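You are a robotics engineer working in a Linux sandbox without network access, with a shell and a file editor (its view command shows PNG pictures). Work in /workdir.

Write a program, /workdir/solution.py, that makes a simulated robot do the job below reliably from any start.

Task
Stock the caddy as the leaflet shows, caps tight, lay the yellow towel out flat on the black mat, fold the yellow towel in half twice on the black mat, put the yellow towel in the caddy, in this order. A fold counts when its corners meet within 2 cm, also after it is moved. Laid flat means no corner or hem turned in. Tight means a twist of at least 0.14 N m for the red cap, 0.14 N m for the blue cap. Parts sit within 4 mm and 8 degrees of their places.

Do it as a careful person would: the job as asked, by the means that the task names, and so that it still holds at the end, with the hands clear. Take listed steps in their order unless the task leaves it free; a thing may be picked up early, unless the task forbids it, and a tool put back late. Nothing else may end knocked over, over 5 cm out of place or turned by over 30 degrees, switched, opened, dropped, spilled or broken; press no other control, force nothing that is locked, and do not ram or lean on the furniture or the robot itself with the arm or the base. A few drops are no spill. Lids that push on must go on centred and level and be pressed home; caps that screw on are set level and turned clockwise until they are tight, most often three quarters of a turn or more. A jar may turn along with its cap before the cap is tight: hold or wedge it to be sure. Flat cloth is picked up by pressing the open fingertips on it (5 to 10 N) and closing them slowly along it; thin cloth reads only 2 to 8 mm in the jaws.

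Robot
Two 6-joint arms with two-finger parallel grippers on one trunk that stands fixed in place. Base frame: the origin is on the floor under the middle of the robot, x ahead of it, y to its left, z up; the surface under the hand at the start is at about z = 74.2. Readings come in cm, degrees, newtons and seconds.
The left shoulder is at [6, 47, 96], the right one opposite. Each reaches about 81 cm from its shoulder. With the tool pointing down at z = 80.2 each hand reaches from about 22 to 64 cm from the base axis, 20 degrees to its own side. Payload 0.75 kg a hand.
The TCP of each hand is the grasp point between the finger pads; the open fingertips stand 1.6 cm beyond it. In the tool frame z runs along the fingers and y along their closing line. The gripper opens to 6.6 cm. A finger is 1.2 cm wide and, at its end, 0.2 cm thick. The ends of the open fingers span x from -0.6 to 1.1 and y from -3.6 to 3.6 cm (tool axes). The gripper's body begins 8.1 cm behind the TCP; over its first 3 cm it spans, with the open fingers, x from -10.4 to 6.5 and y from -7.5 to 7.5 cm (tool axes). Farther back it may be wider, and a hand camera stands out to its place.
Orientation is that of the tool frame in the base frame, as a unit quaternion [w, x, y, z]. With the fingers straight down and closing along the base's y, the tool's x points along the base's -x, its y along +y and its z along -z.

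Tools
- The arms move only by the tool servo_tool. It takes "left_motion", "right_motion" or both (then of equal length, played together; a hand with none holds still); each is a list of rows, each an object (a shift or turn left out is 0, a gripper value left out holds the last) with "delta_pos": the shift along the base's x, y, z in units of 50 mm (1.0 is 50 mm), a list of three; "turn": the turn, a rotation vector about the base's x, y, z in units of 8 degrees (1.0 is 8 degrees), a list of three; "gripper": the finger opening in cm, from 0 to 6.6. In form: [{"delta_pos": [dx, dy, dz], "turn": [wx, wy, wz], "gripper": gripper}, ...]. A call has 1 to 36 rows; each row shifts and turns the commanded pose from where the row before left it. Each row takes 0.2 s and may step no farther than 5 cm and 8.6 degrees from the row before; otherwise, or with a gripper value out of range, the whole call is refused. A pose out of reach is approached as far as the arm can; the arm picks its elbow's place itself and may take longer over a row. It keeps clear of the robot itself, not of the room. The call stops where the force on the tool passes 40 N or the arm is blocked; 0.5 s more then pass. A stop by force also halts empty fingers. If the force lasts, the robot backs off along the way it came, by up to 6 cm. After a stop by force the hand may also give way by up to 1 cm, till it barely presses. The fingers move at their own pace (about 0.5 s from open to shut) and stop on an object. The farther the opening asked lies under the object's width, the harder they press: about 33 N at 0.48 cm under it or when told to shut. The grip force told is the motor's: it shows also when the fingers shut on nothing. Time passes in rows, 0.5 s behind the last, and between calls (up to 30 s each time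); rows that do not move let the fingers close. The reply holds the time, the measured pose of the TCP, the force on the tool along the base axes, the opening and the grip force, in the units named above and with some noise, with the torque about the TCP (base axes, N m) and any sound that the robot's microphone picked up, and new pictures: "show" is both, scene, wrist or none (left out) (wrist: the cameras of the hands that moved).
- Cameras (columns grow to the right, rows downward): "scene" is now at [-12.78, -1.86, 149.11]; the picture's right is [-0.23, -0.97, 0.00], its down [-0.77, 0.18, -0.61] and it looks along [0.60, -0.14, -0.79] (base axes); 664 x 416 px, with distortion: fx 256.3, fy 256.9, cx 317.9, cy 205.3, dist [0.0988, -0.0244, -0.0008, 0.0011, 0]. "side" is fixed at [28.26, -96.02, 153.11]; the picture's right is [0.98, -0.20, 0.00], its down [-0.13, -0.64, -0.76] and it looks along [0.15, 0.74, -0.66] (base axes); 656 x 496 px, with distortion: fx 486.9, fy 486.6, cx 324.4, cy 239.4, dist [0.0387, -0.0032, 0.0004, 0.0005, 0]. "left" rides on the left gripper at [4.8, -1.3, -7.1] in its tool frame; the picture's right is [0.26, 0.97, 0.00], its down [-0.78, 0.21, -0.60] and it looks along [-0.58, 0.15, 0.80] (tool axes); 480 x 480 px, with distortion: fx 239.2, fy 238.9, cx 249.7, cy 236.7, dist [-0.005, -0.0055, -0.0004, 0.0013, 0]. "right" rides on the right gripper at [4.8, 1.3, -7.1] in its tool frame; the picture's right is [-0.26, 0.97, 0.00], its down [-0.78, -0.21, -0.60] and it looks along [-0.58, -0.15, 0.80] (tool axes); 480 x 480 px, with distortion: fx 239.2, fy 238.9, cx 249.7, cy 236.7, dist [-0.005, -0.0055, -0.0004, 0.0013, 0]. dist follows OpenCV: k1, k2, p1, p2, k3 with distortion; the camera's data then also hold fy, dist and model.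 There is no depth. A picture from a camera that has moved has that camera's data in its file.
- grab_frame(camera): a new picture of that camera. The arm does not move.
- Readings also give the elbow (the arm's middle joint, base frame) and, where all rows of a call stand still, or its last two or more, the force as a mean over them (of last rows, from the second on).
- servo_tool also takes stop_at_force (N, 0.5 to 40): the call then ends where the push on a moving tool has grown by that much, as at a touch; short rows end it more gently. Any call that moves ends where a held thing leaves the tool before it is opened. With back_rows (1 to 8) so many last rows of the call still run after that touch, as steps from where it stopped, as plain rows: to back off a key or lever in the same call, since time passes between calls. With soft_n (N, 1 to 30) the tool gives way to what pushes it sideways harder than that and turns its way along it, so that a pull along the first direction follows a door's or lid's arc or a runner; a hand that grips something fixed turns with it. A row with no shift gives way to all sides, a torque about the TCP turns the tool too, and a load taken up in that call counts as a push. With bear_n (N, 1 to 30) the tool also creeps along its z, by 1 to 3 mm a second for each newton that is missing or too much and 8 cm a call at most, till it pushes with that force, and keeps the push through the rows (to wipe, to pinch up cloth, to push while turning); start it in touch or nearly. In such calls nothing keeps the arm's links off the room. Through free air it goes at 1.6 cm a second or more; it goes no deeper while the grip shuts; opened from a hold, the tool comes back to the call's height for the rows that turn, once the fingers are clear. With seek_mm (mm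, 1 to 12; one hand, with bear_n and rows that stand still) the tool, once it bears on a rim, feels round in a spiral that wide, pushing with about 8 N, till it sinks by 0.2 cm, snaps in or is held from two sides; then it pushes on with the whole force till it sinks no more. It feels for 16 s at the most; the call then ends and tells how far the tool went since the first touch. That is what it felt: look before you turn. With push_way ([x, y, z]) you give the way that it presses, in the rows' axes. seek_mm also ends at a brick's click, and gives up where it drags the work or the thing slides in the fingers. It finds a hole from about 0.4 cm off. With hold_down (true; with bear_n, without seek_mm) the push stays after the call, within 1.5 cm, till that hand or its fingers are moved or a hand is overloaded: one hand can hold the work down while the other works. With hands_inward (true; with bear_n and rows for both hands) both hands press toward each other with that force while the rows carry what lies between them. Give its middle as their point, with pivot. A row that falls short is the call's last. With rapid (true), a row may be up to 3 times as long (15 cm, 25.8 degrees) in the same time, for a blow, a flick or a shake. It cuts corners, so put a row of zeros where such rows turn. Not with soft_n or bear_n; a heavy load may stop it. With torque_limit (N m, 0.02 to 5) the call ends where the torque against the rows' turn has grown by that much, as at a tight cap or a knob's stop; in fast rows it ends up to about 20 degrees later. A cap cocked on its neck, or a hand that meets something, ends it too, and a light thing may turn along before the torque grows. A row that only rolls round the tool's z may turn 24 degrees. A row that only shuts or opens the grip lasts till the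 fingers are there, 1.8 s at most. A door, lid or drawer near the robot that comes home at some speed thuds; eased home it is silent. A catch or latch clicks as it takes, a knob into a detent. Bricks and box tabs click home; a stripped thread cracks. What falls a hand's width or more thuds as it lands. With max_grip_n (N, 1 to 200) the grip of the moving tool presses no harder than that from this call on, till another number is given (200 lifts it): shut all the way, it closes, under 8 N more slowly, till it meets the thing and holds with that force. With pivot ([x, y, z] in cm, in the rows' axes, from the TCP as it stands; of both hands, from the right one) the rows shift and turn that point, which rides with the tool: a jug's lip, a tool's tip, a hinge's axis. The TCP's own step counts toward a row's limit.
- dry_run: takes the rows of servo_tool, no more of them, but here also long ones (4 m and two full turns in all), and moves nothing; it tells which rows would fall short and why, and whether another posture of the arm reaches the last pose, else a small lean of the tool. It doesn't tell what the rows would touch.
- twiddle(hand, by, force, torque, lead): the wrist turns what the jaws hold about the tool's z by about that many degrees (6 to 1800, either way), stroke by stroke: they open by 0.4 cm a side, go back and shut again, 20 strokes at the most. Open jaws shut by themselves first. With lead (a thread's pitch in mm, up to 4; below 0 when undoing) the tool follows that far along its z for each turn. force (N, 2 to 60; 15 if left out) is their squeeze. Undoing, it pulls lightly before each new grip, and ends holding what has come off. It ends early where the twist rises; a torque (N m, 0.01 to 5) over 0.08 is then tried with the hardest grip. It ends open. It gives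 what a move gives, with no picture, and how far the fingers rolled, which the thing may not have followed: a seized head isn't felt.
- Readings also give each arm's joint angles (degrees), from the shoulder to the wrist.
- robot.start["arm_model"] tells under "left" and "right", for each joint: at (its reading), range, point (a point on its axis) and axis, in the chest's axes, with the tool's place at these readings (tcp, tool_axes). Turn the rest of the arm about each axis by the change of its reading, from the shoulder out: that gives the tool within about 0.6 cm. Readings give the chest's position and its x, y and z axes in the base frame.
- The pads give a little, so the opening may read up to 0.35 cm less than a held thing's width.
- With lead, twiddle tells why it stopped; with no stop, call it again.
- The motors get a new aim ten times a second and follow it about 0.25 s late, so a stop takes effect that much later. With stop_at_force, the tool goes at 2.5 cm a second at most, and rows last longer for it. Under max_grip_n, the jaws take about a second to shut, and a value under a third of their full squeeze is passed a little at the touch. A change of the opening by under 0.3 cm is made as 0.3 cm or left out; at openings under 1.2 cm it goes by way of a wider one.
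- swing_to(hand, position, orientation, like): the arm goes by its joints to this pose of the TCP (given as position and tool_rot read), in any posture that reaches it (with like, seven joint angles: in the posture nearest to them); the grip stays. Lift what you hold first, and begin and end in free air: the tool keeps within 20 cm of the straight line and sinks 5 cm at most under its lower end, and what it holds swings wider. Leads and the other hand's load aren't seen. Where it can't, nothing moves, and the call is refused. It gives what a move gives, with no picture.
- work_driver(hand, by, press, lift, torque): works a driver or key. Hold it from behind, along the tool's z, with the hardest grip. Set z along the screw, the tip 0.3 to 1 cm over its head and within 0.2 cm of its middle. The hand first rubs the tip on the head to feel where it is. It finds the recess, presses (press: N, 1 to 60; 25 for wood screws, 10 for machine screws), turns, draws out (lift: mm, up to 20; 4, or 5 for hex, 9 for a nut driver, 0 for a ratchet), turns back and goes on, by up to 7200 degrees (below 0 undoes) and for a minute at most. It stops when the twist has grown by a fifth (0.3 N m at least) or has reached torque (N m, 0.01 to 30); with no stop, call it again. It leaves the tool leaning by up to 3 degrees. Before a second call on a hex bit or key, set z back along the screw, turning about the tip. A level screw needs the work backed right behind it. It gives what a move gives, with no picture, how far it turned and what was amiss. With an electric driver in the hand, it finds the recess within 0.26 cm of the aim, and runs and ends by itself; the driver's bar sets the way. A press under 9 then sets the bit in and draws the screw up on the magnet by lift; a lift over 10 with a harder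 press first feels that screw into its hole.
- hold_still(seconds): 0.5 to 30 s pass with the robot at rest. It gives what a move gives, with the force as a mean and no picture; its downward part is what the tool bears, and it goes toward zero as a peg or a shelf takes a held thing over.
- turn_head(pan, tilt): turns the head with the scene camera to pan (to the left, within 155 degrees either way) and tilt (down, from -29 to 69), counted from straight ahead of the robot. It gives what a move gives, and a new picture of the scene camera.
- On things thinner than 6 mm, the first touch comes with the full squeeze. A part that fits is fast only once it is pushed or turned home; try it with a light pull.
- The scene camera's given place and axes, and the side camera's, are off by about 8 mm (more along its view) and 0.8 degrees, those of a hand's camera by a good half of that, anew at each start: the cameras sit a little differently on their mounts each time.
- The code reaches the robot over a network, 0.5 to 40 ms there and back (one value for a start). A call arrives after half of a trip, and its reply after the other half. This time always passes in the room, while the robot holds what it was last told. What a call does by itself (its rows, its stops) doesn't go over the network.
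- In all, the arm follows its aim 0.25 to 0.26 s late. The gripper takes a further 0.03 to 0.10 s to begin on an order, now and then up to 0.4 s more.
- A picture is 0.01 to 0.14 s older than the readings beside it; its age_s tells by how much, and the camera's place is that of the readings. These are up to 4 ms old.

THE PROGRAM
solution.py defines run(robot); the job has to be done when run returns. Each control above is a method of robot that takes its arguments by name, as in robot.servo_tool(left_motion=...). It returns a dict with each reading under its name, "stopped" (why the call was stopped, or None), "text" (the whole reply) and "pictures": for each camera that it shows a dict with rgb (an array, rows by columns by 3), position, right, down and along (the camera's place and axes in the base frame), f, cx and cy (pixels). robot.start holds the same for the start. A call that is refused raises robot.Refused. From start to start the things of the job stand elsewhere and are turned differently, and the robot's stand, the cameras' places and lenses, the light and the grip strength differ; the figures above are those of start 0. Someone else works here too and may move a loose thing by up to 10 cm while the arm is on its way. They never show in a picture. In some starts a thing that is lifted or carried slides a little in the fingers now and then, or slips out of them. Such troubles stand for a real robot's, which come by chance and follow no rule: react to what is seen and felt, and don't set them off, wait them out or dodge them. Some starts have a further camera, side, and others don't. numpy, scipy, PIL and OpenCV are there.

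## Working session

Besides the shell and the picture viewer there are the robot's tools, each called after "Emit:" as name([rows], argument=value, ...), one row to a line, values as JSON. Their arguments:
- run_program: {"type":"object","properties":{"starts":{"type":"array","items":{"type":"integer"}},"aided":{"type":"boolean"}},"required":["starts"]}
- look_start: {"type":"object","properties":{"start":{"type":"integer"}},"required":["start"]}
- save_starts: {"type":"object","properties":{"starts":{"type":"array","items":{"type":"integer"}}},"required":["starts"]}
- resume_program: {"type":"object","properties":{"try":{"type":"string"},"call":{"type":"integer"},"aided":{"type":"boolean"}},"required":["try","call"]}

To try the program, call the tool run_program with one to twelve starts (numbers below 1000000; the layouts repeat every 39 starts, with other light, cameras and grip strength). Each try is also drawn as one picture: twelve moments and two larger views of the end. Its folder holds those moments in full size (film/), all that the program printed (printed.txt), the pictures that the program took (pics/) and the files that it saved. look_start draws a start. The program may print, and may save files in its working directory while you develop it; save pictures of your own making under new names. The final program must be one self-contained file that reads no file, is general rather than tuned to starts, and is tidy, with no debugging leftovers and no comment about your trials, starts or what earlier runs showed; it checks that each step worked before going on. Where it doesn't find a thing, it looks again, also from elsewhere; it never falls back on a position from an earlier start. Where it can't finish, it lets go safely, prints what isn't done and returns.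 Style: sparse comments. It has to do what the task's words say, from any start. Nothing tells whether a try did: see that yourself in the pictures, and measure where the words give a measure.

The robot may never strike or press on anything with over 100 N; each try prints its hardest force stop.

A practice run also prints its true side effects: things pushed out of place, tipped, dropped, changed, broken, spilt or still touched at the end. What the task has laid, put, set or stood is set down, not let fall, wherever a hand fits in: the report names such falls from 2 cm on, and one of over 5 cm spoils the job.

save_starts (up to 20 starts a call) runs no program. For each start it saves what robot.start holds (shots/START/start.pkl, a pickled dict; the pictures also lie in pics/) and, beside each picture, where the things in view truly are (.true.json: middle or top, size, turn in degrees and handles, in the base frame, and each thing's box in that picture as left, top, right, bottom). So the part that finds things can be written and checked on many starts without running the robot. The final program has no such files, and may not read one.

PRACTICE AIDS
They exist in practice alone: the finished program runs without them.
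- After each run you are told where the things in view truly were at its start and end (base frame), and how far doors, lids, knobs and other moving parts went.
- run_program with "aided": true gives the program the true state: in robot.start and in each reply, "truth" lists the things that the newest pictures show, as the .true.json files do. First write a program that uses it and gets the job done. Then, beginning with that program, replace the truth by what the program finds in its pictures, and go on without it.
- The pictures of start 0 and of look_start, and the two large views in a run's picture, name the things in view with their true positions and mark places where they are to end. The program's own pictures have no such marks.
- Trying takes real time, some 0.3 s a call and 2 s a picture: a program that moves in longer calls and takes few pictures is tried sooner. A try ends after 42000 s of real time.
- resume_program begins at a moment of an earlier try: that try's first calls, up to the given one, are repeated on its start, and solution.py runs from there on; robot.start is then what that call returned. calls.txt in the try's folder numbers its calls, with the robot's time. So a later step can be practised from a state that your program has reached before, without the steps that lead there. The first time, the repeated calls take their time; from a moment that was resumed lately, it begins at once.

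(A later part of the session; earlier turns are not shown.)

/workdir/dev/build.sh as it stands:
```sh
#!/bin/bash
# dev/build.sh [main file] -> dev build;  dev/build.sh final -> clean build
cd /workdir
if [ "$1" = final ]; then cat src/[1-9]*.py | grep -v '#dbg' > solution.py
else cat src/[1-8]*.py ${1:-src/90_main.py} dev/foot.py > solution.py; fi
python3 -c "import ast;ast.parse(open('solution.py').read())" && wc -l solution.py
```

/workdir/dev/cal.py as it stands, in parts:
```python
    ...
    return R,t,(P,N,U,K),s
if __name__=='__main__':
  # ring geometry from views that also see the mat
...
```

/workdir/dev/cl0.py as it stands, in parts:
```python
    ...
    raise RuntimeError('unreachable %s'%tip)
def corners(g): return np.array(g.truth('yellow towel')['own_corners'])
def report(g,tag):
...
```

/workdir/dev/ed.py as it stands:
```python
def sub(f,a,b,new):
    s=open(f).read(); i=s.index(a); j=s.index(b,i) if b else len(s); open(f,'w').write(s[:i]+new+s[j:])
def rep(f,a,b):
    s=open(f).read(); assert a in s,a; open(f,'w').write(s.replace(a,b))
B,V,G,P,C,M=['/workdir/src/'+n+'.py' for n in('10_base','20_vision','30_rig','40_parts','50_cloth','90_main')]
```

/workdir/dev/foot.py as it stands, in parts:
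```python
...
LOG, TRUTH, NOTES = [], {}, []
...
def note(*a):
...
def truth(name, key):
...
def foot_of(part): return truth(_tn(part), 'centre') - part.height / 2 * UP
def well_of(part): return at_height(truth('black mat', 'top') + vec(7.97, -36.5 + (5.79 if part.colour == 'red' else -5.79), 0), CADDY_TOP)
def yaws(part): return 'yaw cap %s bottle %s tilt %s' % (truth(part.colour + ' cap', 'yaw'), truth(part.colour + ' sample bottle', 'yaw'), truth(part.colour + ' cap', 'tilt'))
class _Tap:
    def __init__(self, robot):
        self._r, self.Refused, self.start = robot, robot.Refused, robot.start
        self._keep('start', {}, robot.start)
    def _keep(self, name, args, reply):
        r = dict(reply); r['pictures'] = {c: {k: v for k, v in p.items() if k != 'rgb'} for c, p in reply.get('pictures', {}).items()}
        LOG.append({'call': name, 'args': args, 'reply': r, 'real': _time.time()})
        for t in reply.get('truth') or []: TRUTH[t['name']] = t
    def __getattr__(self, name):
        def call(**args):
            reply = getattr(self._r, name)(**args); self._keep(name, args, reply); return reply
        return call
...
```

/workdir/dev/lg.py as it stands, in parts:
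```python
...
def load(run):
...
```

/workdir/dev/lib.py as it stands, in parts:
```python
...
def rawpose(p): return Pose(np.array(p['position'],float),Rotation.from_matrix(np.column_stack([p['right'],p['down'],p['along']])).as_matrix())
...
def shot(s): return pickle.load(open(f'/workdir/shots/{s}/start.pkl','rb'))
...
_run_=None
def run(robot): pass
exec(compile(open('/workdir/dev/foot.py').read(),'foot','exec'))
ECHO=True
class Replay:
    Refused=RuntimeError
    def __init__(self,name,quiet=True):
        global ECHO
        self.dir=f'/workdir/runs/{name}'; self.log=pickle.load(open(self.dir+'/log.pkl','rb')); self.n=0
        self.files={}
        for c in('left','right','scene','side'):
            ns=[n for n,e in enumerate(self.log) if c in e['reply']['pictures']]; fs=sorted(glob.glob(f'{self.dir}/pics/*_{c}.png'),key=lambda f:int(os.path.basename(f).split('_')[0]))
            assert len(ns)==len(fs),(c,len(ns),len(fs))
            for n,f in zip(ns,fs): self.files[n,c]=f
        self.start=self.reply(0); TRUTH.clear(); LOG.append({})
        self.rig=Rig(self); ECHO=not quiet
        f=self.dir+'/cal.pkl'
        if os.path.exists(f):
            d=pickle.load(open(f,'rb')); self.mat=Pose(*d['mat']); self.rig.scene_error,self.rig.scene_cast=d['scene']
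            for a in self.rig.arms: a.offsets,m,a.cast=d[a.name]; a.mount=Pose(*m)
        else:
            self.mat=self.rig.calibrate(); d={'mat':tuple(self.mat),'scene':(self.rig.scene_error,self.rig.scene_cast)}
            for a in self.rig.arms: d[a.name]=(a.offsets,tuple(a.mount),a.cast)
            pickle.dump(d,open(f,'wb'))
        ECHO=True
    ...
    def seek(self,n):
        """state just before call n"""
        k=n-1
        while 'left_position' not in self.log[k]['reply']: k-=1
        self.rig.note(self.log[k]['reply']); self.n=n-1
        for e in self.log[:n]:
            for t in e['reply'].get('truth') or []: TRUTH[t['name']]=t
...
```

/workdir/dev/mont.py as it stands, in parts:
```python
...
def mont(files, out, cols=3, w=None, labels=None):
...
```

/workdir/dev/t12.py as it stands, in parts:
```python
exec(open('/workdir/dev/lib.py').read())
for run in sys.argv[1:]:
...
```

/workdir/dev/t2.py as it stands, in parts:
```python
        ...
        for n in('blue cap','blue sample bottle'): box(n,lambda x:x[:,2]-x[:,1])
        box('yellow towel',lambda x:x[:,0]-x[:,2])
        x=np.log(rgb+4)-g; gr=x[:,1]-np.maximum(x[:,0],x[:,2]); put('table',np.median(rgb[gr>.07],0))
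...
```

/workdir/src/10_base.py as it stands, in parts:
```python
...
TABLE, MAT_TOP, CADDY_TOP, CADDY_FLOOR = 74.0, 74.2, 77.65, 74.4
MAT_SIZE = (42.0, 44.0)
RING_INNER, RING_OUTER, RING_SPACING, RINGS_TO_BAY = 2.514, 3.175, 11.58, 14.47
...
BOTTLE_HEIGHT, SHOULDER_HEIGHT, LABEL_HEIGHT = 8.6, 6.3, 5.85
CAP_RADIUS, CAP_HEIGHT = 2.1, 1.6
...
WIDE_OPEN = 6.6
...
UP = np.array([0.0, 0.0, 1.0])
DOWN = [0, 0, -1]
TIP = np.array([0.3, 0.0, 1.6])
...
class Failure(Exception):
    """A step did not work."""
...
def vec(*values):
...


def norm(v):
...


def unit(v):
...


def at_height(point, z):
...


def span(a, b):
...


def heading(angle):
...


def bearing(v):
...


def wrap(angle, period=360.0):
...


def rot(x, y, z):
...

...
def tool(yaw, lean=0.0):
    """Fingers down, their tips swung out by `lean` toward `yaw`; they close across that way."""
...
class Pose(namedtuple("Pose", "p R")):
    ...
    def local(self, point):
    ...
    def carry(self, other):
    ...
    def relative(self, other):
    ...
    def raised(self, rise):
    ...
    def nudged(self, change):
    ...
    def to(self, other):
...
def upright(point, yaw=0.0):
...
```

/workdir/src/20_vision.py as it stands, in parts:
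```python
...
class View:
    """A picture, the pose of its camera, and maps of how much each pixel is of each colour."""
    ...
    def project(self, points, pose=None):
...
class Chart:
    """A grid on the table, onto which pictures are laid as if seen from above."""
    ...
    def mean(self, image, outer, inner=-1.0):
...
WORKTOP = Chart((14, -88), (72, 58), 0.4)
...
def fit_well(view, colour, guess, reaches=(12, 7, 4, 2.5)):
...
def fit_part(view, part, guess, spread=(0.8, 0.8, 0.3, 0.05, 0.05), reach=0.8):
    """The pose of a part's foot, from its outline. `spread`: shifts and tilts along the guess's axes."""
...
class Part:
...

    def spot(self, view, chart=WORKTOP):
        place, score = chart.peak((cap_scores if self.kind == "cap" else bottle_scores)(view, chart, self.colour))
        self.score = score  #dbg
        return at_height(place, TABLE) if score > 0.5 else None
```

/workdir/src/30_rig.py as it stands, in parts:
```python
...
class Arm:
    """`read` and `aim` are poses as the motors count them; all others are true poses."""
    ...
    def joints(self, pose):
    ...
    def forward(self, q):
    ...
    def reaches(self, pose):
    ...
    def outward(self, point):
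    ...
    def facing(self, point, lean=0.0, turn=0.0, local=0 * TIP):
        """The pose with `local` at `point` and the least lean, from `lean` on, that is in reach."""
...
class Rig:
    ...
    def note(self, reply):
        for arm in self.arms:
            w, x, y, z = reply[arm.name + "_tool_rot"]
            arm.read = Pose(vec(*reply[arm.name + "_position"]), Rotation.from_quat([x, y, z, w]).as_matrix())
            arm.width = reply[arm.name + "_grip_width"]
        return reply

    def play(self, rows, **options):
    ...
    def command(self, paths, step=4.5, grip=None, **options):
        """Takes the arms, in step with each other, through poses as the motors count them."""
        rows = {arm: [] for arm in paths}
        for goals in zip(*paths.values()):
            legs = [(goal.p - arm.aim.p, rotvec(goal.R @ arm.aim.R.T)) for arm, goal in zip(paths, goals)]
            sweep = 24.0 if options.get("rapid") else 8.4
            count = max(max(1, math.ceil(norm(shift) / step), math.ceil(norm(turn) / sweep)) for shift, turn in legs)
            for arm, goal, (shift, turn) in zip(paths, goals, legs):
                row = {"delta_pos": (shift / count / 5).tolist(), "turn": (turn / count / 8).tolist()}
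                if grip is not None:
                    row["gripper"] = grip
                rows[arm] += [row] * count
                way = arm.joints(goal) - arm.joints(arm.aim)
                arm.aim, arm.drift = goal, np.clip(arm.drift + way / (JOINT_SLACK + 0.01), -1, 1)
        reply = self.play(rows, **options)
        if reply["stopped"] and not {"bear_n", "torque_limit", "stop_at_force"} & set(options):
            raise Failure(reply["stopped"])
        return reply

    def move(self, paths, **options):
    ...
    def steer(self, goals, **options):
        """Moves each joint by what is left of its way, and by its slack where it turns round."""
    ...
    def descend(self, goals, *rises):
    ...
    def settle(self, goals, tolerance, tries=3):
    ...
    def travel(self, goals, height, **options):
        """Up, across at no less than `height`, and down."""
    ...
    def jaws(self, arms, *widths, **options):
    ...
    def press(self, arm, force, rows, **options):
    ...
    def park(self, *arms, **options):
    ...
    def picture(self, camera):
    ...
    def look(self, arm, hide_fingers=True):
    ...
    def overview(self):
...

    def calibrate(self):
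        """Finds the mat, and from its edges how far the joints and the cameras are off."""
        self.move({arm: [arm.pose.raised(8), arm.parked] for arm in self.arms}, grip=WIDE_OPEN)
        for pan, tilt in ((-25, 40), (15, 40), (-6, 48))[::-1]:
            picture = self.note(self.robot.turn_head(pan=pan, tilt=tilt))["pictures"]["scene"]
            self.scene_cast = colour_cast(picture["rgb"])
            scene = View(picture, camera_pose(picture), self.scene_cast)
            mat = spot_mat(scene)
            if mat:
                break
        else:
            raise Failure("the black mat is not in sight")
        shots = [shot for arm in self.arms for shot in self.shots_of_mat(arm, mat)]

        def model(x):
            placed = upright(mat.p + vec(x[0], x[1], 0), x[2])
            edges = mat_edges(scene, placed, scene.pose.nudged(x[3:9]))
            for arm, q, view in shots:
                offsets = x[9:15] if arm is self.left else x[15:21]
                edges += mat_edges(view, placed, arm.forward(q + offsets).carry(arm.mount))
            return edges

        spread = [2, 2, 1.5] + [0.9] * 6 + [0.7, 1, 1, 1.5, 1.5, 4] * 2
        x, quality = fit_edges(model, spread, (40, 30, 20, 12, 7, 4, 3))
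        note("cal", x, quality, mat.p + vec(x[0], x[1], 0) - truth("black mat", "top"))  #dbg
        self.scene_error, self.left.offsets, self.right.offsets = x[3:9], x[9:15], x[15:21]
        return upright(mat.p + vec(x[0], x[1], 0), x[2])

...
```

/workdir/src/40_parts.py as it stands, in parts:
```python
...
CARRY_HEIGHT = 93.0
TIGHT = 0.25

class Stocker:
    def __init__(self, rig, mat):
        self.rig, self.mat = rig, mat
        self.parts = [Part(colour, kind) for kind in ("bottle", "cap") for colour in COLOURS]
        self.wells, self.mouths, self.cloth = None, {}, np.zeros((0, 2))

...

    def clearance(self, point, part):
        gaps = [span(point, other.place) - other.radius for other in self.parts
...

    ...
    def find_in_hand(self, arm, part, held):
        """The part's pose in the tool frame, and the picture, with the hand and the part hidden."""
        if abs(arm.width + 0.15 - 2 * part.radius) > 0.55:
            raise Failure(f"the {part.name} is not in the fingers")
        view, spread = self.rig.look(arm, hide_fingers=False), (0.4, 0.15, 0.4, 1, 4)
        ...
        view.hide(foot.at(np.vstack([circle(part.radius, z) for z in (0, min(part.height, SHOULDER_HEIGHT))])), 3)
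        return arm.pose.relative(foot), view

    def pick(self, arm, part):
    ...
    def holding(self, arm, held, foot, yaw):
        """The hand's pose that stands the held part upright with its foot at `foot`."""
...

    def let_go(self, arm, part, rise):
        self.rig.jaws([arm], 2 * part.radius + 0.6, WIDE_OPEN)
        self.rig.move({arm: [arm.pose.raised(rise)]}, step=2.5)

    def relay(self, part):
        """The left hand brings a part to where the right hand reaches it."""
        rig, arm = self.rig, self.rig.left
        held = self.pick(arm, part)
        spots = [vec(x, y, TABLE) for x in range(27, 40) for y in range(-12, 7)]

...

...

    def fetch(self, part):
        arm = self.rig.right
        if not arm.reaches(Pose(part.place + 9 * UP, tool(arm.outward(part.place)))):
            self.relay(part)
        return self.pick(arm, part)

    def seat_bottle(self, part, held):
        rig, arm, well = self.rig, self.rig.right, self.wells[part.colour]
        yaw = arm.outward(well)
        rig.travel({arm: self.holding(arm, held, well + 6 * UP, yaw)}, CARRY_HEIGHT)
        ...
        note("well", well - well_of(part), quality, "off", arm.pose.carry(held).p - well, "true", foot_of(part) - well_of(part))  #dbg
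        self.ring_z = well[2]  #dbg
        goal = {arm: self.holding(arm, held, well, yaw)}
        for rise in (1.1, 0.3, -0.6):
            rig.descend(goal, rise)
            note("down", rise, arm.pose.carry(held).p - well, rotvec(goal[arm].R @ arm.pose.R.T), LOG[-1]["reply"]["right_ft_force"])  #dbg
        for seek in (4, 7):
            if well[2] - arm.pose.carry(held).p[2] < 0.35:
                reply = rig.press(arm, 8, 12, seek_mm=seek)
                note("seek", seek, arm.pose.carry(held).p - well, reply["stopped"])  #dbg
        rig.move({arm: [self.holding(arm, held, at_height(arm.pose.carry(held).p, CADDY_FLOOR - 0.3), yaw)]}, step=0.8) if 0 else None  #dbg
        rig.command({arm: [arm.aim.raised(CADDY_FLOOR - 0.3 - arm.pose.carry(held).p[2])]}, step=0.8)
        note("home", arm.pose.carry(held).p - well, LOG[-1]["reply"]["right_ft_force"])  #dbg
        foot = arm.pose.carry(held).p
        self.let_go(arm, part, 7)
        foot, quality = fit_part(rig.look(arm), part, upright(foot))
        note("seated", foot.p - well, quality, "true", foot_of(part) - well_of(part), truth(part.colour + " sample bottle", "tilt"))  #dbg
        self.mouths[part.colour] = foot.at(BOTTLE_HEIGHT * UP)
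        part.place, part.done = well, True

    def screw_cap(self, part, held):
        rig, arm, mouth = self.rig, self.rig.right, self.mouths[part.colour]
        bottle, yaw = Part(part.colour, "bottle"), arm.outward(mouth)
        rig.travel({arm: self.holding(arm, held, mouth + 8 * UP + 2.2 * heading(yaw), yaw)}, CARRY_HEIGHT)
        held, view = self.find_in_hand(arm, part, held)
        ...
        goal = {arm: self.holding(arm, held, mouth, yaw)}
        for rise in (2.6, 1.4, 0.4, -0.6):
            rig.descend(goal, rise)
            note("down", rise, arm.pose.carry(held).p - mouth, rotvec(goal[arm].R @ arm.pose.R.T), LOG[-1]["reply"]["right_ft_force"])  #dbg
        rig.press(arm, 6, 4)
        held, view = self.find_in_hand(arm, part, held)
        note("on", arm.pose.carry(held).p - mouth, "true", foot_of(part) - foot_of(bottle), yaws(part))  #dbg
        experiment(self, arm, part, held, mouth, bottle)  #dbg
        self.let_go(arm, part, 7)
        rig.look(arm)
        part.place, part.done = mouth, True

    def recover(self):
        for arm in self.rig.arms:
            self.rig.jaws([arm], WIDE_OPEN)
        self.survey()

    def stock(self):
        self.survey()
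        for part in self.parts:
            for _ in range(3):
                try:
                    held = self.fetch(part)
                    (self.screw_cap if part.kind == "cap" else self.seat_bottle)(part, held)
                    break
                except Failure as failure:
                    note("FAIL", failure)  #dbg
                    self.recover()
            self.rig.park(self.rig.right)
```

```bash
cd /workdir; python3 - <<'E'
exec(open('dev/ed.py').read())
rep(G,'    def calibrate(self):','''    def search(self, find, name):
        """Looks over the worktop from the head, then from the hands, till find(view) gives something."""
        self.park(*self.arms)
        found = find(self.overview())
        for arm, y in ((self.left, 30), (self.left, 8), (self.right, -18), (self.right, -48)):
            if found is None:
                self.travel({arm: arm.facing(vec(40, y, 106))}, 96)
                found = find(self.look(arm))
                self.park(arm)
        if found is None:
            raise Failure(f"the {name} is not in sight")
        return found

    def calibrate(self):''')
rep(P,"TIGHT = 0.25","TIGHT = 0.27")
sub(P,'        self.wells, self.mouths','    def clearance','''        self.wells = rig.search(spot_wells, "caddy")
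        self.mouths, self.cloth, self.load = {}, np.zeros((0, 2)), None

    def survey(self):
        self.rig.park(*self.rig.arms)
        view = self.rig.overview()
        for part in self.parts:
            if not part.done:
                part.place = part.spot(view)
                note("survey", part.name, part.place is None or part.place - foot_of(part), part.score)  #dbg
        self.cloth = WORKTOP.xy[WORKTOP.lay(view, view.share["yellow"], TABLE + 1) > 0.5]

''')
rep(P,'''        if abs(arm.width + 0.15 - 2 * part.radius) > 0.55:
            raise''','''        if not part.fills(arm):
            raise''')
rep(V,'    def spot(self, view','''    def fills(self, arm):
        return abs(arm.width + 0.15 - 2 * self.radius) < 0.55

    def spot(self, view''')
rep(P,"        return arm.pose.relative(foot), view\n","        self.load = arm, part, arm.pose.relative(foot)\n        return self.load[2], view\n")
sub(P,'    def let_go(self','        spots = [','''    def let_go(self, arm, part, rise):
        self.load = None
        self.rig.jaws([arm], 2 * part.radius + 0.6, WIDE_OPEN)
        self.rig.move({arm: [arm.pose.raised(rise)]}, step=2.5)

    def put_down(self, arm, part, held):
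        """Stands the held part on a free spot that both hands reach."""
        rig = self.rig
''')
sub(P,'    def fetch(self','    def seat_bottle','''    def fetch(self, part):
        left, right = self.rig.arms
        if part.place is None:
            part.place = self.rig.search(part.spot, part.name)
        if not right.reaches(Pose(part.place + 9 * UP, tool(right.outward(part.place)))):
            self.put_down(left, part, self.pick(left, part))
        return self.pick(right, part)

''')
sub(P,'        self.ring_z = well[2]  #dbg','    def screw_cap','''        goal = {arm: self.holding(arm, held, well, yaw)}
        rig.descend(goal, 1.1, 0.3, -0.6)
        note("down", arm.pose.carry(held).p - well)  #dbg
        for seek in (4, 7):
            if well[2] - arm.pose.carry(held).p[2] < 0.35:
                rig.press(arm, 8, 12, seek_mm=seek)
                note("seek", seek, arm.pose.carry(held).p - well)  #dbg
        if well[2] - arm.pose.carry(held).p[2] < 0.35:
            raise Failure(f"the {part.name} doesn't enter its well")
        rig.command({arm: [arm.aim.raised(CADDY_FLOOR - 0.3 - arm.pose.carry(held).p[2])]}, step=0.8)
        foot = arm.pose.carry(self.find_in_hand(arm, part, held)[0]).p
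        note("home", foot - well, LOG[-2]["reply"]["right_ft_force"])  #dbg
        if well[2] - foot[2] < 2.4:
            raise Failure(f"the {part.name} doesn't go down its well")
        self.let_go(arm, part, 7)
        foot, quality = fit_part(rig.look(arm), part, upright(foot))
        note("seated", foot.p - well, quality, "true", foot_of(part) - well_of(part), truth(part.colour + " sample bottle", "tilt"))  #dbg
        if quality < 0.4 or span(foot.p, well) > 0.8:
            raise Failure(f"the {part.name} doesn't stand in its well")
        self.wells[part.colour], self.mouths[part.colour] = well, foot.at(BOTTLE_HEIGHT * UP)

''')
sub(P,'        for rise in (2.6, 1.4, 0.4, -0.6):',None,'''        for rise in (2.6, 1.4, 0.4, -0.6):
            rig.descend(goal, rise)
            note("down", rise, arm.pose.carry(held).p - mouth)  #dbg
        rig.press(arm, 6, 4)
        held = self.find_in_hand(arm, part, held)[0]
        note("on", arm.pose.carry(held).p - mouth, "true", foot_of(part) - foot_of(bottle), yaws(part))  #dbg
        if arm.pose.carry(held).p[2] > mouth[2] - 0.15:
            rig.press(arm, 6, 12, seek_mm=3)
            note("seek", arm.pose.carry(held).p - mouth)  #dbg
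        if span(arm.pose.carry(held).p, mouth) > 0.7:
            raise Failure(f"the {part.name} doesn't sit on its bottle")
        self.load, part.done = None, True
        foot = self.tighten(arm, part, held)
        self.let_go(arm, part, 7)
        view = rig.look(arm)
        foot, quality = fit_part(view, part, upright(foot), (0.3, 0.3, 0.3, 3, 3), 0.5)
        well = fit_well(view, part.colour, self.wells[part.colour])[0]
        note("capped", foot.p - well, foot.R[:2, 2], quality, "true", foot_of(part) - foot_of(bottle), foot_of(bottle) - well_of(part), yaws(part))  #dbg
        if quality < 0.4 or span(foot.p, well) > 1.0:
            raise Failure(f"the {part.name} doesn't sit on its bottle")

    def twist(self, arm, held, angle, force):
        """Turns the held cap clockwise while bearing on it; gives the torque, or None after a stop."""
        centre, turn, count = arm.pose.carry(held).p - arm.pose.p, rot(0, 0, -angle), math.ceil(angle / 8.4)
        rows = [{"turn": [0, 0, 0]}] * 2 + [{"turn": [0, 0, -angle / count / 8]}] * count
        arm.aim = Pose(arm.aim.p + centre - turn @ centre, turn @ arm.aim.R)
        reply = self.rig.play({arm: rows}, bear_n=force, push_way=DOWN, pivot=centre.tolist(), hold_down=True)
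        note("twist", angle, force, reply[arm.name + "_torque"][2], *np.round(reply[arm.name + "_ft_force"]).astype(int), arm.width, (reply["stopped"] or "")[:50])  #dbg
        return None if reply["stopped"] else reply[arm.name + "_torque"][2]

    def regrip(self, arm, part, held):
        rig, guess, back = self.rig, arm.pose.carry(held).p, 160 + arm.joints(arm.aim)[5]
        rig.jaws([arm], 6.0)
        rig.command({arm: [Pose(arm.aim.p + UP, rot(0, 0, back * k) @ arm.aim.R) for k in (0.5, 1, 1)]}, rapid=True)
        yaw = bearing(arm.pose.R[:, 1]) - 90
        foot = fit_part(rig.look(arm, False), part, upright(guess, yaw), (0.3, 0.3, 0.3, 2, 2), 0.5)[0]
        goal = {arm: Pose(foot.p + CAP_HEIGHT * UP, tool(yaw))}
        rig.descend(goal, 0.0)
        rig.settle(goal, 0.15)
        rig.jaws([arm], 0)
        note("regrip", foot.p - guess, foot.p[2] - self.wells[part.colour][2], "true", foot_of(part) - foot_of(Part(part.colour, "bottle")), yaws(part))  #dbg
        if not part.fills(arm):
            raise Failure(f"the {part.name} is not in the fingers")
        return arm.pose.relative(foot)

    def tighten(self, arm, part, held):
        """Bearing down wedges the bottle in its well, so that it takes the twist."""
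        self.rig.jaws([arm], 0, max_grip_n=200)
        self.twist(arm, held, 150, 6)
        firm = 0
        for force in (15, 15, 15, 19, 19, 22):
            held, torque = self.regrip(arm, part, held), 0
            while torque is not None and arm.joints(arm.read)[5] < 115:
                torque = self.twist(arm, held, 33 if firm else 50, force)
                firm += torque is not None and torque > TIGHT
                if firm == 2:
                    return arm.pose.carry(held).p
        raise Failure(f"the {part.name} doesn't get tight")

    def recover(self):
        if self.load and self.load[1].fills(self.load[0]):
            self.put_down(*self.load)
        self.load = None
        self.rig.jaws(self.rig.arms, WIDE_OPEN)
        self.survey()

    def stock(self):
        self.survey()
        for part in self.parts:
            for tries_left in (3, 2, 1, 0):
                try:
                    (self.screw_cap if part.kind == "cap" else self.seat_bottle)(part, self.fetch(part))
                    break
                except Failure as failure:
                    note("FAIL", failure)  #dbg
                    self.recover()
                    if part.done or not tries_left:
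                        raise
            part.place, part.done = self.wells[part.colour], True
            self.rig.park(self.rig.right)


''')
open(C,'w').write('''# ---------------------------------------------------------------- the towel

TOWEL = 32.0
CLOTH = MAT_TOP + 0.2
TABLETOP = Chart((16, -72), (76, 58), 0.25)


class Shape:
    """The towel's outline, seen from above."""

    def __init__(self, chart, contour):
        self.cell = chart.cell
        self.rim = np.column_stack([chart.low + contour[:, 0, ::-1] * chart.cell, np.full(len(contour), CLOTH)])
        self.inside = chart.xy[cv2.drawContours(np.zeros(chart.xy.shape[:2], np.uint8), [contour], 0, 1, -1) > 0]
        self.area = len(self.inside) * chart.cell ** 2

    def around(self, point, radius=3.5):
        """The bearing into the cloth from a point of its rim, and the angle that it fills there."""
        near = self.inside[np.linalg.norm(self.inside - point[:2], axis=1) < radius]
        return bearing(near.mean(0) - point[:2]), 360 * len(near) * self.cell ** 2 / (math.pi * radius ** 2)

    def nearest(self, point):
        return self.rim[np.linalg.norm(self.rim - point, axis=1).argmin()]

    def tip(self, way, near=None, within=4.0):
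        """The point of the rim that lies farthest back against the bearing `way`."""
        depth = self.rim @ heading(way)
        if near is not None:
            depth = depth + 3 * np.maximum(np.linalg.norm(self.rim - near, axis=1) - within, 0)
        return self.rim[depth.argmin()]

    def corners(self):
        """Near right, far right, far left and near left, and the bearing of the sides that run ahead."""
        ahead = wrap(cv2.minAreaRect(self.rim[:, :2].astype(np.float32))[2], 90)
        return [self.tip(ahead + 45 + 90 * k) for k in range(4)], ahead

    def stray(self, corners):
        """How far the rim strays from the quadrilateral."""
        polygon = np.array(corners, np.float32)[:, :2].copy()
        return max(abs(cv2.pointPolygonTest(polygon, (float(x), float(y)), True)) for x, y, _ in self.rim)


def spot_towel(view, chart=TABLETOP):
    hue = chart.lay(view, view.share["yellow"], CLOTH) > 0.5
    if hue.sum() * chart.cell ** 2 < 3:
        return None
    paint = chart.lay(view, view.field["yellow"], CLOTH)
    mask = (hue & (paint > 0.3 * np.median(paint[hue]))).astype(np.uint8)
    return Shape(chart, max(cv2.findContours(mask, cv2.RETR_EXTERNAL, cv2.CHAIN_APPROX_NONE)[0], key=cv2.contourArea))


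class Hold:
    """A pinch by a corner or an edge; `way` is the bearing from that point of the rim into the cloth."""

    def __init__(self, point, way, corner=True, inset=None, yaw=None, opening=4.0):
        self.point, self.way, self.corner, self.opening = point, way, corner, opening
        self.inset = (2.2 if corner else 1.3) * heading(way) if inset is None else inset
        self.yaw = way if yaw is None else yaw

    def standing(self, arm):
        return arm.standing(at_height(self.point + self.inset, MAT_TOP), self.yaw)

    def pose(self, arm):
        pose = self.standing(arm)[0]
        if pose is None:
            raise Failure(f"the {arm.name} hand can't reach the towel")
        return pose

    def find(self, view, within=3.5):
        shape = spot_towel(view, Chart(self.point - 9, self.point + 9, 0.1))
        point = shape and (shape.tip(self.way, self.point, within) if self.corner else shape.nearest(self.point))
        if shape is None or span(point, self.point) > within + 2:
            raise Failure("the towel is not where it was")
        note("find", point - self.point, wrap(shape.around(point)[0] - self.way), shape.around(point)[1])  #dbg
        self.point = point


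def fingertips(arm):
    return arm.pose.at(TIP)


class Folder:
    def __init__(self, rig, mat, bay):
        self.rig, self.mat, self.bay = rig, mat, bay
        self.near = mat.p[0] - MAT_SIZE[0] / 2
        self.held = {}

    def survey(self):
        shape = self.rig.search(spot_towel, "towel")
        report("survey", shape)  #dbg
        return shape

    def glance(self):
        shape = spot_towel(self.rig.overview())
        if shape is None:
            raise Failure("the towel is not in sight")
        report("glance", shape)  #dbg
        return shape

    def pinch(self, holds):
        rig = self.rig
        rig.travel({arm: hold.pose(arm).raised(7) for arm, hold in holds.items()}, 88, grip=WIDE_OPEN)
        for arm, hold in holds.items():
            hold.find(rig.look(arm))
        goals, opening = {arm: hold.pose(arm) for arm, hold in holds.items()}, next(iter(holds.values())).opening
        rig.steer({arm: goal.raised(3) for arm, goal in goals.items()}, grip=opening, step=2.0)
        rig.descend(goals, 1.4, 0.5)
        note("at", *(arm.pose.to(goal)[:3] for arm, goal in goals.items()), *(hold.standing(arm)[1] for arm, hold in holds.items()))  #dbg
        rows = [{"delta_pos": [0, 0, 0]}] * 5 + [{"delta_pos": [0, 0, -0.002], "gripper": float(width)}
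                                                 for width in [*np.arange(opening - 0.4, 1.25, -0.4), 0]]
        t0 = LOG[-1]["reply"].get("clock")  #dbg
        rig.play({arm: rows + [{"gripper": 0}] for arm in holds}, bear_n=6, push_way=DOWN, max_grip_n=200)
        note("shut", LOG[-1]["reply"]["clock"] - t0, *(arm.pose.to(goal)[:3] for arm, goal in goals.items()), *(arm.width for arm in holds), LOG[-1]["reply"]["stopped"])  #dbg
        for arm, hold in holds.items():
            hold.inset = at_height(fingertips(arm) - hold.point, 0)
            self.held[arm] = fingertips(arm), wrap(bearing(arm.pose.R[:, 1]) - 90 - arm.outward(hold.point))
            snap(rig, arm, "shut")  #dbg
        self.lead({arm: [(self.held[arm][0] + 3 * UP, None)] for arm in holds}, 1.5)
        for arm in holds: snap(rig, arm, "lifted")  #dbg

    def lead(self, ways, step=3.0):
        """Leads the fingertips that hold the towel along straight legs, given as (point, yaw)."""
        paths = {arm: [] for arm in ways}
        for stops in zip(*ways.values()):
            count = max(1, *(math.ceil(norm(point - self.held[arm][0]) / step) for arm, (point, _) in zip(ways, stops)))
            for arm, (point, yaw) in zip(ways, stops):
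                start, was = self.held[arm]
                turn = was if yaw is None else np.clip(wrap(yaw - arm.outward(point)), -125, 125)
                paths[arm] += [arm.facing(start + (point - start) * k, 4, was + (turn - was) * k, TIP)
                               for k in np.arange(1, count + 1) / count]
                self.held[arm] = point, turn
        self.rig.move(paths, step=4.9)
        note("led", *(fingertips(arm) for arm in ways), *(arm.width for arm in self.held))  #dbg
        if any(arm.width < 0.06 for arm in self.held):
            raise Failure("the towel is not in the fingers")

    def release(self, *arms, at=None, rise=0.4):
        rig = self.rig
        goals = {arm: arm.facing(at_height((at or {}).get(arm, self.held[arm][0]), MAT_TOP + rise), 4, self.held[arm][1], TIP)
                 for arm in arms}
        rig.descend(goals, 0.8, 0.0)
        if at:
            rig.settle(goals, 0.3, 2)
        for arm in arms: snap(rig, arm, "down")  #dbg
        if at and OPT["iron"]:  #dbg
            rig.play({arm: [{"delta_pos": [0, 0, 0]}] * 3 + [{"delta_pos": [0, 0, -0.002], "gripper": w} for w in (1.3, 1.7, 2.1, 2.5, 3.0, 3.0)] for arm in arms}, bear_n=2, push_way=DOWN)  #dbg
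        rig.jaws(arms, 3.0)
        note("open", *(fingertips(arm) - goal.at(TIP) for arm, goal in goals.items()))  #dbg
        for arm in arms:
            del self.held[arm]
        rig.move({arm: [arm.facing(fingertips(arm) + 7 * UP, 4, wrap(bearing(goal.R[:, 1]) - 90 - arm.outward(goal.p)), TIP)]
                  for arm, goal in goals.items()}, step=2.0)
        for arm in arms: snap(rig, arm, "freed")  #dbg

    def drop(self):
        """After a failure: whatever is still held is lowered onto the table and let go."""
        for arm in self.held:
            self.held[arm] = fingertips(arm), self.held[arm][1]
        for arm in [arm for arm in self.held if arm.width < 0.06]:
            del self.held[arm]
        if self.held:
            spots = {arm: vec(np.clip(point[0], self.near + 12, self.near + 24), arm.side * np.clip(arm.side * point[1], 4, 24), CLOTH + 3)
                     for arm, (point, _) in self.held.items()}
            self.rig.travel({arm: arm.facing(spot, 4, self.held[arm][1], TIP) for arm, spot in spots.items()}, 84)
            self.held = {arm: (spot, self.held[arm][1]) for arm, spot in spots.items()}
            self.release(*self.held)
        self.rig.jaws(self.rig.arms, 3.0)

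    def trail(self, arm):
        """Hangs the towel from one hand and draws it out across the table, so that a corner trails."""
        point, x = self.held[arm][0], self.near + 14
        start = vec(x, -14 * arm.side, CLOTH + 47)
        self.lead({arm: [(0.75 * at_height(point, CLOTH + 26) + 0.25 * at_height(start, CLOTH + 26), None),
                         (start, -70 * arm.side), (start, None)]}, 4.5)
        snap(self.rig, None, "hang")  #dbg
        self.lead({arm: [(vec(x, 8 * arm.side, CLOTH + 32), None), (vec(x, 31 * arm.side, CLOTH + 11), -70 * arm.side)]})
        shape = self.glance()
        tail = shape.tip(90 * arm.side)
        return shape, Hold(tail, shape.around(tail)[0])

    def beside(self, arm, shape, tail):
        """A hold on one of the edges that meet at the tail."""
        count, options = len(shape.rim), []
        for step in (1, -1):
            rim = shape.rim[(np.linalg.norm(shape.rim - tail.point, axis=1).argmin() + step * np.arange(count)) % count]
            rim = rim[:(np.linalg.norm(rim - tail.point, axis=1) > 9.5).argmax() + 1]
            bend = abs(np.cross(unit(rim[-1] - rim[0]), rim - rim[0])[:, 2]).max()
            hold = Hold(rim[-1], shape.around(rim[-1])[0], corner=False)
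            options.append((hold.standing(arm)[1] + 25 * bend, step, hold))
            note("beside", rim[-1], bend, options[-1][0])  #dbg
        return min(options)[2]

    def lay(self, start, way, apart, depth, end=2.0):
        """Both hands hang the towel over `start` and lay it down, going along the bearing `way`."""
        ahead, across = heading(way), heading(wrap(way, 180) + 90)
        legs = [(0, depth + 4), (0, depth + 4), (0, depth + 2), (0.3, depth - 4), (0.85, 3 + end), (1, end)]
        ways = {}
        for arm in self.rig.arms:
            base, yaw = at_height(start, CLOTH) + across * arm.side * apart / 2, bearing(-across * arm.side) + OPT["yaw"] * arm.side
            first = 0.7 * at_height(self.held[arm][0], CLOTH + 18) + 0.3 * (base + 18 * UP)
            ways[arm] = [(first, None)] + [(base + ahead * share * (depth + 4) + height * UP, yaw) for share, height in legs]
        self.lead({arm: way[:3] for arm, way in ways.items()}, 4.0)
        snap(self.rig, None, "hang")  #dbg
        self.lead({arm: way[3:] for arm, way in ways.items()})
        return {arm: way[-1][0] for arm, way in ways.items()}

    def apart(self):
        return norm(self.held[self.rig.left][0] - self.held[self.rig.right][0])

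    def lay_away(self, apart):
        self.lay(vec(self.near + 3, -3, 0), 0, apart, TOWEL - 3)
        self.release(*self.rig.arms)

    def spread(self, shape):
        """Gets two neighbouring corners into the hands, and lays the towel open by them."""
        rig, options = self.rig, []
        for point in shape.rim[::4]:
            way, angle = shape.around(point)
            if angle < 150:
                arm = min(rig.arms, key=lambda one: span(point, one.shoulder))
                cost = angle + 6 * max(span(point, arm.shoulder) - 58, 0) + 60 * sum(span(point, p) < 3 for p in self.tried)
                options.append((cost - 4 * span(point, shape.inside.mean(0)), len(options), arm, Hold(point, way)))
        arm, hold = min(options)[2:]
        self.tried.append(hold.point)
        self.pinch({arm: hold})
        for swaps_left in (2, 1, 0):
            other = rig.arms[arm is rig.left]
            shape, tail = self.trail(arm)
            note("kite", norm(fingertips(arm) - tail.point), tail.point, tail.way, shape.around(tail.point)[1])  #dbg
            if norm(fingertips(arm) - tail.point) > 1.15 * TOWEL or not swaps_left:
                break
            self.lead({arm: [(vec(self.near + 14, 26 * arm.side, CLOTH + 2), None)]})
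            self.release(arm)
            rig.park(arm)
            self.pinch({other: tail})
            arm = other
        self.pinch({other: self.beside(other, shape, tail)})
        way = -15 * other.side
        self.lay(vec(self.near + 3, 9 * other.side, 0), way, self.apart(), 0.82 * TOWEL, 3.0)
        self.release(other)
        rig.park(other)
        shape = self.glance()
        corner = shape.tip(way)
        hold = Hold(corner, shape.around(corner)[0])
        note("second", corner, hold.way, shape.around(corner)[1], norm(corner - fingertips(arm)))  #dbg
        self.pinch({other: hold})
        self.lay_away(np.clip(self.apart(), 24, TOWEL - 3))

    def near_holds(self, corners, ahead):
        if OPT["hem"]:  #dbg
            return {arm: Hold(corner, ahead - 45 * arm.side, inset=1.7 * heading(ahead) + 1.3 * heading(ahead - 90 * arm.side), yaw=ahead - 90 * arm.side, opening=3.0) for arm, corner in zip(self.rig.arms, (corners[3], corners[0]))}  #dbg
        return {arm: Hold(corner, ahead - 45 * arm.side, inset=1.9 * heading(ahead - 45 * arm.side), opening=3.2)
                for arm, corner in zip(self.rig.arms, (corners[3], corners[0]))}

    def flatten(self):
        """Gives the corners and the bearing of the towel, once it lies flat on the mat."""
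        self.tried = []
        for _ in range(OPT["rounds"]):
            try:
                shape = self.survey()
                corners, ahead = shape.corners()
                sides = [span(corners[k - 1], corners[k]) for k in range(4)]
                diagonals = [span(corners[k], corners[k + 2]) / math.sqrt(2) for k in (0, 1)]
                angles = [shape.around(corner)[1] for corner in corners]
                on_mat = all((abs(self.mat.local(corner)[:2]) < vec(*MAT_SIZE) / 2).all() for corner in corners)
                note("state", shape.area, ahead, vec(*sides), vec(*diagonals), vec(*angles), shape.stray(corners), on_mat)  #dbg
                flat = min(sides + diagonals) > TOWEL - 2 and shape.stray(corners) < 1.3 and max(angles) < 112
                if flat and on_mat and abs(ahead) < 12 and corners[3][1] < 6:
                    return corners, ahead
                holds = self.near_holds(corners, ahead)
                if sides[0] < TOWEL - 8 or shape.area < 0.65 * TOWEL ** 2 or any(hold.standing(arm)[1] > 60 for arm, hold in holds.items()):
                    self.spread(shape)
                    continue
                self.pinch(holds)
                if sides[0] < TOWEL - 3 or max(angles[0], angles[3]) > 118:
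                    self.lay_away(self.apart())
                else:
                    y = np.clip(-13, self.mat.p[1] - 3.5, self.mat.p[1] + 3.5)
                    ends = self.lay(vec(self.near + TOWEL + 5, y, 0), 180, self.apart() - 0.3, TOWEL - 3)
                    self.release(*self.rig.arms, at=ends)
            except Failure as failure:
                note("FAIL", failure)  #dbg
                self.drop()
        raise Failure("the towel doesn't come to lie flat")

    def fold(self, holds, marks, way, length, draw):
        """Folds the held edge over onto `marks`, after drawing the towel back by `draw`."""
        ahead = heading(way)
        self.pinch(holds)
        starts = {arm: at_height(hold.point + hold.inset, CLOTH) for arm, hold in holds.items()}
        legs = [(3.8 - draw, 10), (length / 2 - draw - 3.5, length / 2 - 4), (length - draw - 9.5, 6)]
        self.lead({arm: [(start + along * ahead + height * UP, holds[arm].yaw) for along, height in legs]
                   for arm, start in starts.items()}, 2.0)
        ends = {}
        for arm, mark in marks.items():
            mark.point = mark.point - draw * ahead
            mark.find(self.rig.look(arm), 3.0)
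            inset = holds[arm].inset
            ends[arm] = mark.point + inset - 2 * (inset @ ahead) * ahead
        self.lead({arm: [(at_height(end, CLOTH + 2), holds[arm].yaw)] for arm, end in ends.items()}, 1.5)
        self.release(*holds, at=ends, rise=0.6)

    def fold_twice(self, corners, ahead):
        left, right = self.rig.arms
        marks = {left: Hold(corners[2], ahead - 135), right: Hold(corners[1], ahead + 135)}
        self.fold(self.near_holds(corners, ahead), marks, ahead, span(corners[0], corners[1]), 12.0)
        corners, ahead = self.survey().corners()
        note("half", vec(*(span(corners[k - 1], corners[k]) for k in range(4))), ahead)  #dbg
        start, end = (corners[2] + corners[3]) / 2, (corners[0] + corners[1]) / 2
        hold = Hold(start, ahead - 90, False, OPT["in2"] * heading(ahead - 90), ahead, 4.0)
        self.fold({right: hold}, {right: Hold(end, ahead + 90, False)}, ahead - 90, span(start, end), 0.0)
        corners, ahead = self.survey().corners()
        note("quarter", vec(*(span(corners[k - 1], corners[k]) for k in range(4))), ahead)  #dbg
        return corners, ahead

    def stow(self, corners, ahead):
        arm, side = self.rig.right, OPT["side"]
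        edge = (corners[2] + corners[3]) / 2 if side > 0 else (corners[0] + corners[1]) / 2
        hold = Hold(edge, ahead - 90 * side, False, 1.8 * heading(ahead - 90 * side), ahead, 5.0)
        self.pinch({arm: hold})
        floor, across = at_height(self.bay, CADDY_FLOOR), vec(0, side, 0)
        self.lead({arm: [(at_height(edge - 4 * across, CLOTH + 13), None), (at_height(edge - 8 * across, CLOTH + 21), None),
                         (floor - 8 * across + 21 * UP, 0), (floor - 8.5 * across + 16 * UP, 0)]})
        snap(self.rig, None, "hang")  #dbg
        self.lead({arm: [(floor - 3 * across + 12 * UP, 0), (floor + 5 * across + 4 * UP, 0), (floor + 6.5 * across + 2.5 * UP, 0)]}, 1.5)
        self.release(arm, rise=1.0)
        self.survey()


''')
open(M,'w').write('''def run(robot):
    rig = Rig(robot)
    mat = rig.calibrate()
    choose(rig)  #dbg
    stocker = Stocker(rig, mat)
    stocker.stock()
    folder = Folder(rig, mat, sum(stocker.wells.values()) / 2 - vec(RINGS_TO_BAY, 0, 0))
    folder.stow(*folder.fold_twice(*folder.flatten()))
''')
rep('/workdir/dev/foot.py','class _Tap:','''OPT = {"iron": 0, "hem": 0, "yaw": 20, "rounds": 6, "in2": 1.5, "side": 1}
def choose(rig):
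    rng = np.random.default_rng(int(abs(rig.left.offsets[5]) * 1e6))
    OPT.update(iron=int(rng.integers(2)), hem=int(rng.integers(2)), side=int(rng.choice([1, -1])))
    OPT["yaw"] = 0 if OPT["hem"] else 30
    note("OPT", OPT)
def towel():
    t = TRUTH.get('yellow towel', {})
    return 'open %s top %s own %s' % (t.get('lies_open'), t.get('top_z'), str(t.get('own_corners')).replace(' ', ''))
def report(tag, shape): note('@' + tag, shape.area, towel())
def snap(rig, arm, tag):
    rig.picture(arm.name if arm else 'scene'); note('@' + tag, arm.name if arm else '', towel())
class _Tap:''')
E
dev/build.sh
cat > dev/mock.py <<'E'
import sys
exec(open('/workdir/dev/lib.py').read())
from scipy.spatial.transform import Rotation as Ro
S0=shot(0)
class Mock:
    Refused=RuntimeError
    def __init__(self,mat,seed,S=32.,N=15):
        self.rng=rng=np.random.default_rng(seed); self.mat=mat; self.N=N; self.clock=0.; self.film=[]
        g=np.mgrid[0:N,0:N].reshape(2,-1).T*S/(N-1); self.uv=g; idx=np.arange(N*N).reshape(N,N)
        E=[(idx[:-1],idx[1:],1),(idx[:,:-1],idx[:,1:],1),(idx[:-1,:-1],idx[1:,1:],.7),(idx[1:,:-1],idx[:-1,1:],.7),(idx[:-2],idx[2:],.08),(idx[:,:-2],idx[:,2:],.08)]
        self.a=np.concatenate([e[0].ravel() for e in E]); self.b=np.concatenate([e[1].ravel() for e in E]); self.k=np.concatenate([np.full(e[0].size,e[2]) for e in E])
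        self.l=np.linalg.norm(g[self.a]-g[self.b],axis=1)
        self.quads=np.stack([idx[:-1,:-1],idx[1:,:-1],idx[1:,1:],idx[:-1,1:]],-1).reshape(-1,4); self.cs=[idx[0,0],idx[-1,0],idx[-1,-1],idx[0,-1]]
        u,v=(g[:,0]+g[:,1]-S)/2**.5,(g[:,0]-g[:,1])/2**.5
        self.x=np.column_stack([56+v*.3+np.sin(u/3+rng.random()*6),25+u*.6,77+2*np.sin(v*.9)+rng.random(N*N)*.3]); self.v=0*self.x
        self.arms={'left':Arm('left',1),'right':Arm('right',-1)}; self.pose={n:a.parked for n,a in self.arms.items()}; self.w={n:6.6 for n in self.arms}; self.att={n:None for n in self.arms}
        self.mount={n:rawpose_rel(n) for n in self.arms}
        for _ in range(40): self.step()
        self.start=self.reply()
    def step(self,dt=.025):
        x0=self.x.copy(); self.v[:,2]-=981*dt*.6; self.v*=.9; x=self.x+self.v*dt; n=len(x); push=np.zeros(n)
        for it in range(14):
            d=x[self.b]-x[self.a]; L=np.linalg.norm(d,axis=1)+1e-9; c=d*((L-self.l)/L*self.k*.27)[:,None]
            for j in range(3): x[:,j]+=np.bincount(self.a,c[:,j],n)-np.bincount(self.b,c[:,j],n)
            for nme,at in self.att.items():
                if at is not None:
                    tip=self.pose[nme].at(TIP); r=x-tip; L=np.linalg.norm(r,axis=1)+1e-9; x=tip+r*np.minimum(1,at[1]/L)[:,None]
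            pen=np.maximum(74.35-x[:,2],0); x[:,2]+=pen; t=x[:,:2]-x0[:,:2]; L=np.linalg.norm(t,axis=1)+1e-9; push+=pen*.8; use=np.minimum(L,push); push-=use; x[:,:2]-=t*(use/L)[:,None]
        self.v=(x-x0)/dt; self.x=x; self.clock+=dt
    def reply(self,pics={}):
        r={'stopped':None,'clock':self.clock,'pictures':pics,'truth':[{'name':'yellow towel','own_corners':self.x[self.cs].round(1).tolist(),'top_z':round(self.x[:,2].max(),1)}]}
        for n,p in self.pose.items():
            q=Ro.from_matrix(p.R).as_quat(); r[n+'_position']=p.p.tolist(); r[n+'_tool_rot']=[q[3],*q[:3]]; r[n+'_grip_width']=self.w[n] if self.att[n] is None else .25; r[n+'_ft_force']=r[n+'_torque']=[0,0,0]
        return r
    def servo_tool(self,left_motion=None,right_motion=None,**o):
        M={n:m for n,m in(('left',left_motion),('right',right_motion)) if m}
        assert len({len(m) for m in M.values()})==1 and len(next(iter(M.values())))<=36
        for k in range(len(next(iter(M.values())))):
            for s in range(8):
                for n,m in M.items():
                    d,t=np.array(m[k].get('delta_pos',[0,0,0]))*5,np.array(m[k].get('turn',[0,0,0]))*8; assert norm(d)<=5 and norm(t)<=8.6*(3 if o.get('rapid') else 1)
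                    self.pose[n]=self.pose[n].nudged(np.r_[d,t]/8)
                if any(a is not None for a in self.att.values()) or abs(self.v).max()>3: self.step()
                else: self.clock+=.025
            for n,m in M.items():
                q=self.arms[n].joints(self.pose[n])
                if not(-97<q[1]<72 and 20<q[2]<170 and abs(q[4])<124 and abs(q[5])<172) or norm(self.arms[n].forward(q).p-self.pose[n].p)>.1: print('!! limit',n,q,self.pose[n].p)
                w=m[k].get('gripper')
                if w is not None:
                    if w==0 and self.w[n]>0:
                        d=np.linalg.norm((self.x-self.pose[n].at(TIP))[:,:2],axis=1); near=np.where(d<max(1.6,d.min()+.01))[0]
                        if d.min()<2.2: self.att[n]=(near,np.maximum((np.linalg.norm(self.uv[:,None]-self.uv[near],axis=2)+d[near]*.5).min(1),.01))
                    if w>0: self.att[n]=None
                    self.w[n]=w
            if norm(self.pose['left'].p-self.pose['right'].p)<21: print('!! close',self.pose['left'].p,self.pose['right'].p)
        for _ in range(20): self.step()
        return self.reply()
    def grab_frame(self,camera):
        p=dict(S0['pictures'][camera]); pose=SCENE if camera=='scene' else self.pose[camera].carry(self.mount[camera])
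        v=View({**p,'rgb':p['rgb'][:2,:2]},pose,np.zeros(3)); im=np.zeros_like(p['rgb']); im[:]=(72,100,84)
        def poly(pts,col):
            if (pose.local(pts)[:,2]>1).all(): cv2.fillConvexPoly(im,(np.clip(v.project(pts),-3000,3000)*16).astype(np.int32),col,cv2.LINE_AA,4)
        for i in range(6):
            for j in range(6): poly(self.mat.at((np.array([[0,0,0],[1,0,0],[1,1,0],[0,1,0]])+vec(i-3,j-3,0))/6*vec(42,44,0)),(60,60,60))
        for q in self.quads: poly(self.x[q],(200,170,70))
        if camera=='scene': self.film.append(im[80:400,120:520,::-1].copy())
        p.update(rgb=im,position=pose.p,right=pose.R[:,0],down=pose.R[:,1],along=pose.R[:,2]); return self.reply({camera:p})
def rawpose_rel(n):
    w,x,y,z=S0[n+'_tool_rot']; return Pose(vec(*S0[n+'_position']),Ro.from_quat([x,y,z,w]).as_matrix()).relative(rawpose(S0['pictures'][n]))
SCENE=rawpose(S0['pictures']['scene'])
def setup(mx,my,seed=0):
    mat=upright(vec(mx,my,MAT_TOP)); m=Mock(mat,seed); LOG.clear(); rig=Rig(_Tap(m)); rig.scene_cast=np.zeros(3)
    for a in rig.arms: a.mount,a.cast=m.mount[a.name],np.zeros(3)
    return m,rig,Folder(rig,mat,mat.p+vec(-6.5,-36.5,0))
if __name__=='__main__':
    mx,my=float(sys.argv[1]),float(sys.argv[2]); m,rig,f=setup(mx,my,int(sys.argv[3]))
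    ECHO=False
    for kv in sys.argv[4:]: OPT[kv.split('=')[0]]=float(kv.split('=')[1])
    try: f.stow(*f.fold_twice(*f.flatten()))
    except Exception: traceback.print_exc()
    print('\n'.join(n[:150] for n in NOTES if n.split()[1] in('FAIL','kite','second','state','half','quarter','beside','@survey'))); print('clock',m.clock)
    mont(m.film,'/workdir/v/mock.png',6,260)
E
time python3 dev/mock.py 49.5 -23 0
```

```text
1285 solution.py
1 @survey 536.06 open None top 78.3 own [[55.5,6.1,74.4],[66.9,26.6,74.4],[54.4,43.3,74.4],[46.9,24.4,74.4]]
1 state 536.06 -33.18 [21.27 22.34 32.66 12.43] [17.34 26.53] [125.70 114.01 106.99 105.82] 7.08 False
14 kite 41.29 [44.50 -8.75 74.40] 78.00 108.75
14 beside [49.75 -0.75 74.40] 2.60 88.99
14 beside [40.00 -0.25 74.40] 0.53 13.32
34 second [42.00 -12.50 74.40] 29.92 108.16 30.37
56 @survey 1070.12 open None top 74.4 own [[34.7,-18.9,74.4],[66.9,-19.1,74.4],[63.1,10.7,74.4],[34.6,12.9,74.4]]
56 state 1070.12 0.00 [31.75 32.75 32.10 30.25] [31.01 32.38] [108.16 107.58 130.38 102.31] 2.18 False
68 FAIL the left hand can't reach that far
80 @survey 862.56 open None top 76.7 own [[44.0,-18.3,74.4],[64.7,-18.4,74.4],[63.7,13.1,74.4],[42.5,12.5,74.4]]
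80 state 862.56 1.25 [31.76 26.26 31.77 25.76] [28.99 29.07] [111.08 104.65 109.33 122.78] 0.94 False
105 @survey 910.06 open None top 76.7 own [[59.8,-18.6,74.4],[41.3,-18.4,74.4],[41.4,12.5,74.4],[62.5,12.8,74.4]]
105 state 910.06 0.00 [31.25 26.78 33.02 27.75] [29.93 29.65] [108.75 115.76 102.31 109.91] 0.96 False
117 FAIL the left hand can't reach that far
129 @survey 975.38 open None top 76.7 own [[59.8,-18.6,74.4],[37.8,-19.0,74.4],[38.1,13.2,74.4],[62.5,12.8,74.4]]
129 state 975.38 -0.63 [32.25 27.26 33.11 29.50] [31.15 30.04] [104.65 111.67 106.41 111.67] 1.66 False
141 FAIL the left hand can't reach that far
153 @survey 867.19 open None top 76.7 own [[59.8,-18.6,74.4],[35.1,-15.6,74.4],[37.2,12.3,74.4],[62.5,12.8,74.4]]
153 state 867.19 -2.32 [30.51 26.79 33.06 28.02] [30.16 29.15] [135.64 104.65 101.73 94.71] 2.57 False
clock 176.60000000002302Traceback (most recent call last):
  File "/workdir/dev/mock.py", line 79, in <module>
    try: f.stow(*f.fold_twice(*f.flatten()))
                               ~~~~~~~~~^^
  File "/workdir/src/50_cloth.py", line 284, in flatten
    raise Failure("the towel doesn't come to lie flat")
Failure: the towel doesn't come to lie flat

real	0m10.693s
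user	0m10.428s
sys	0m0.355s
```

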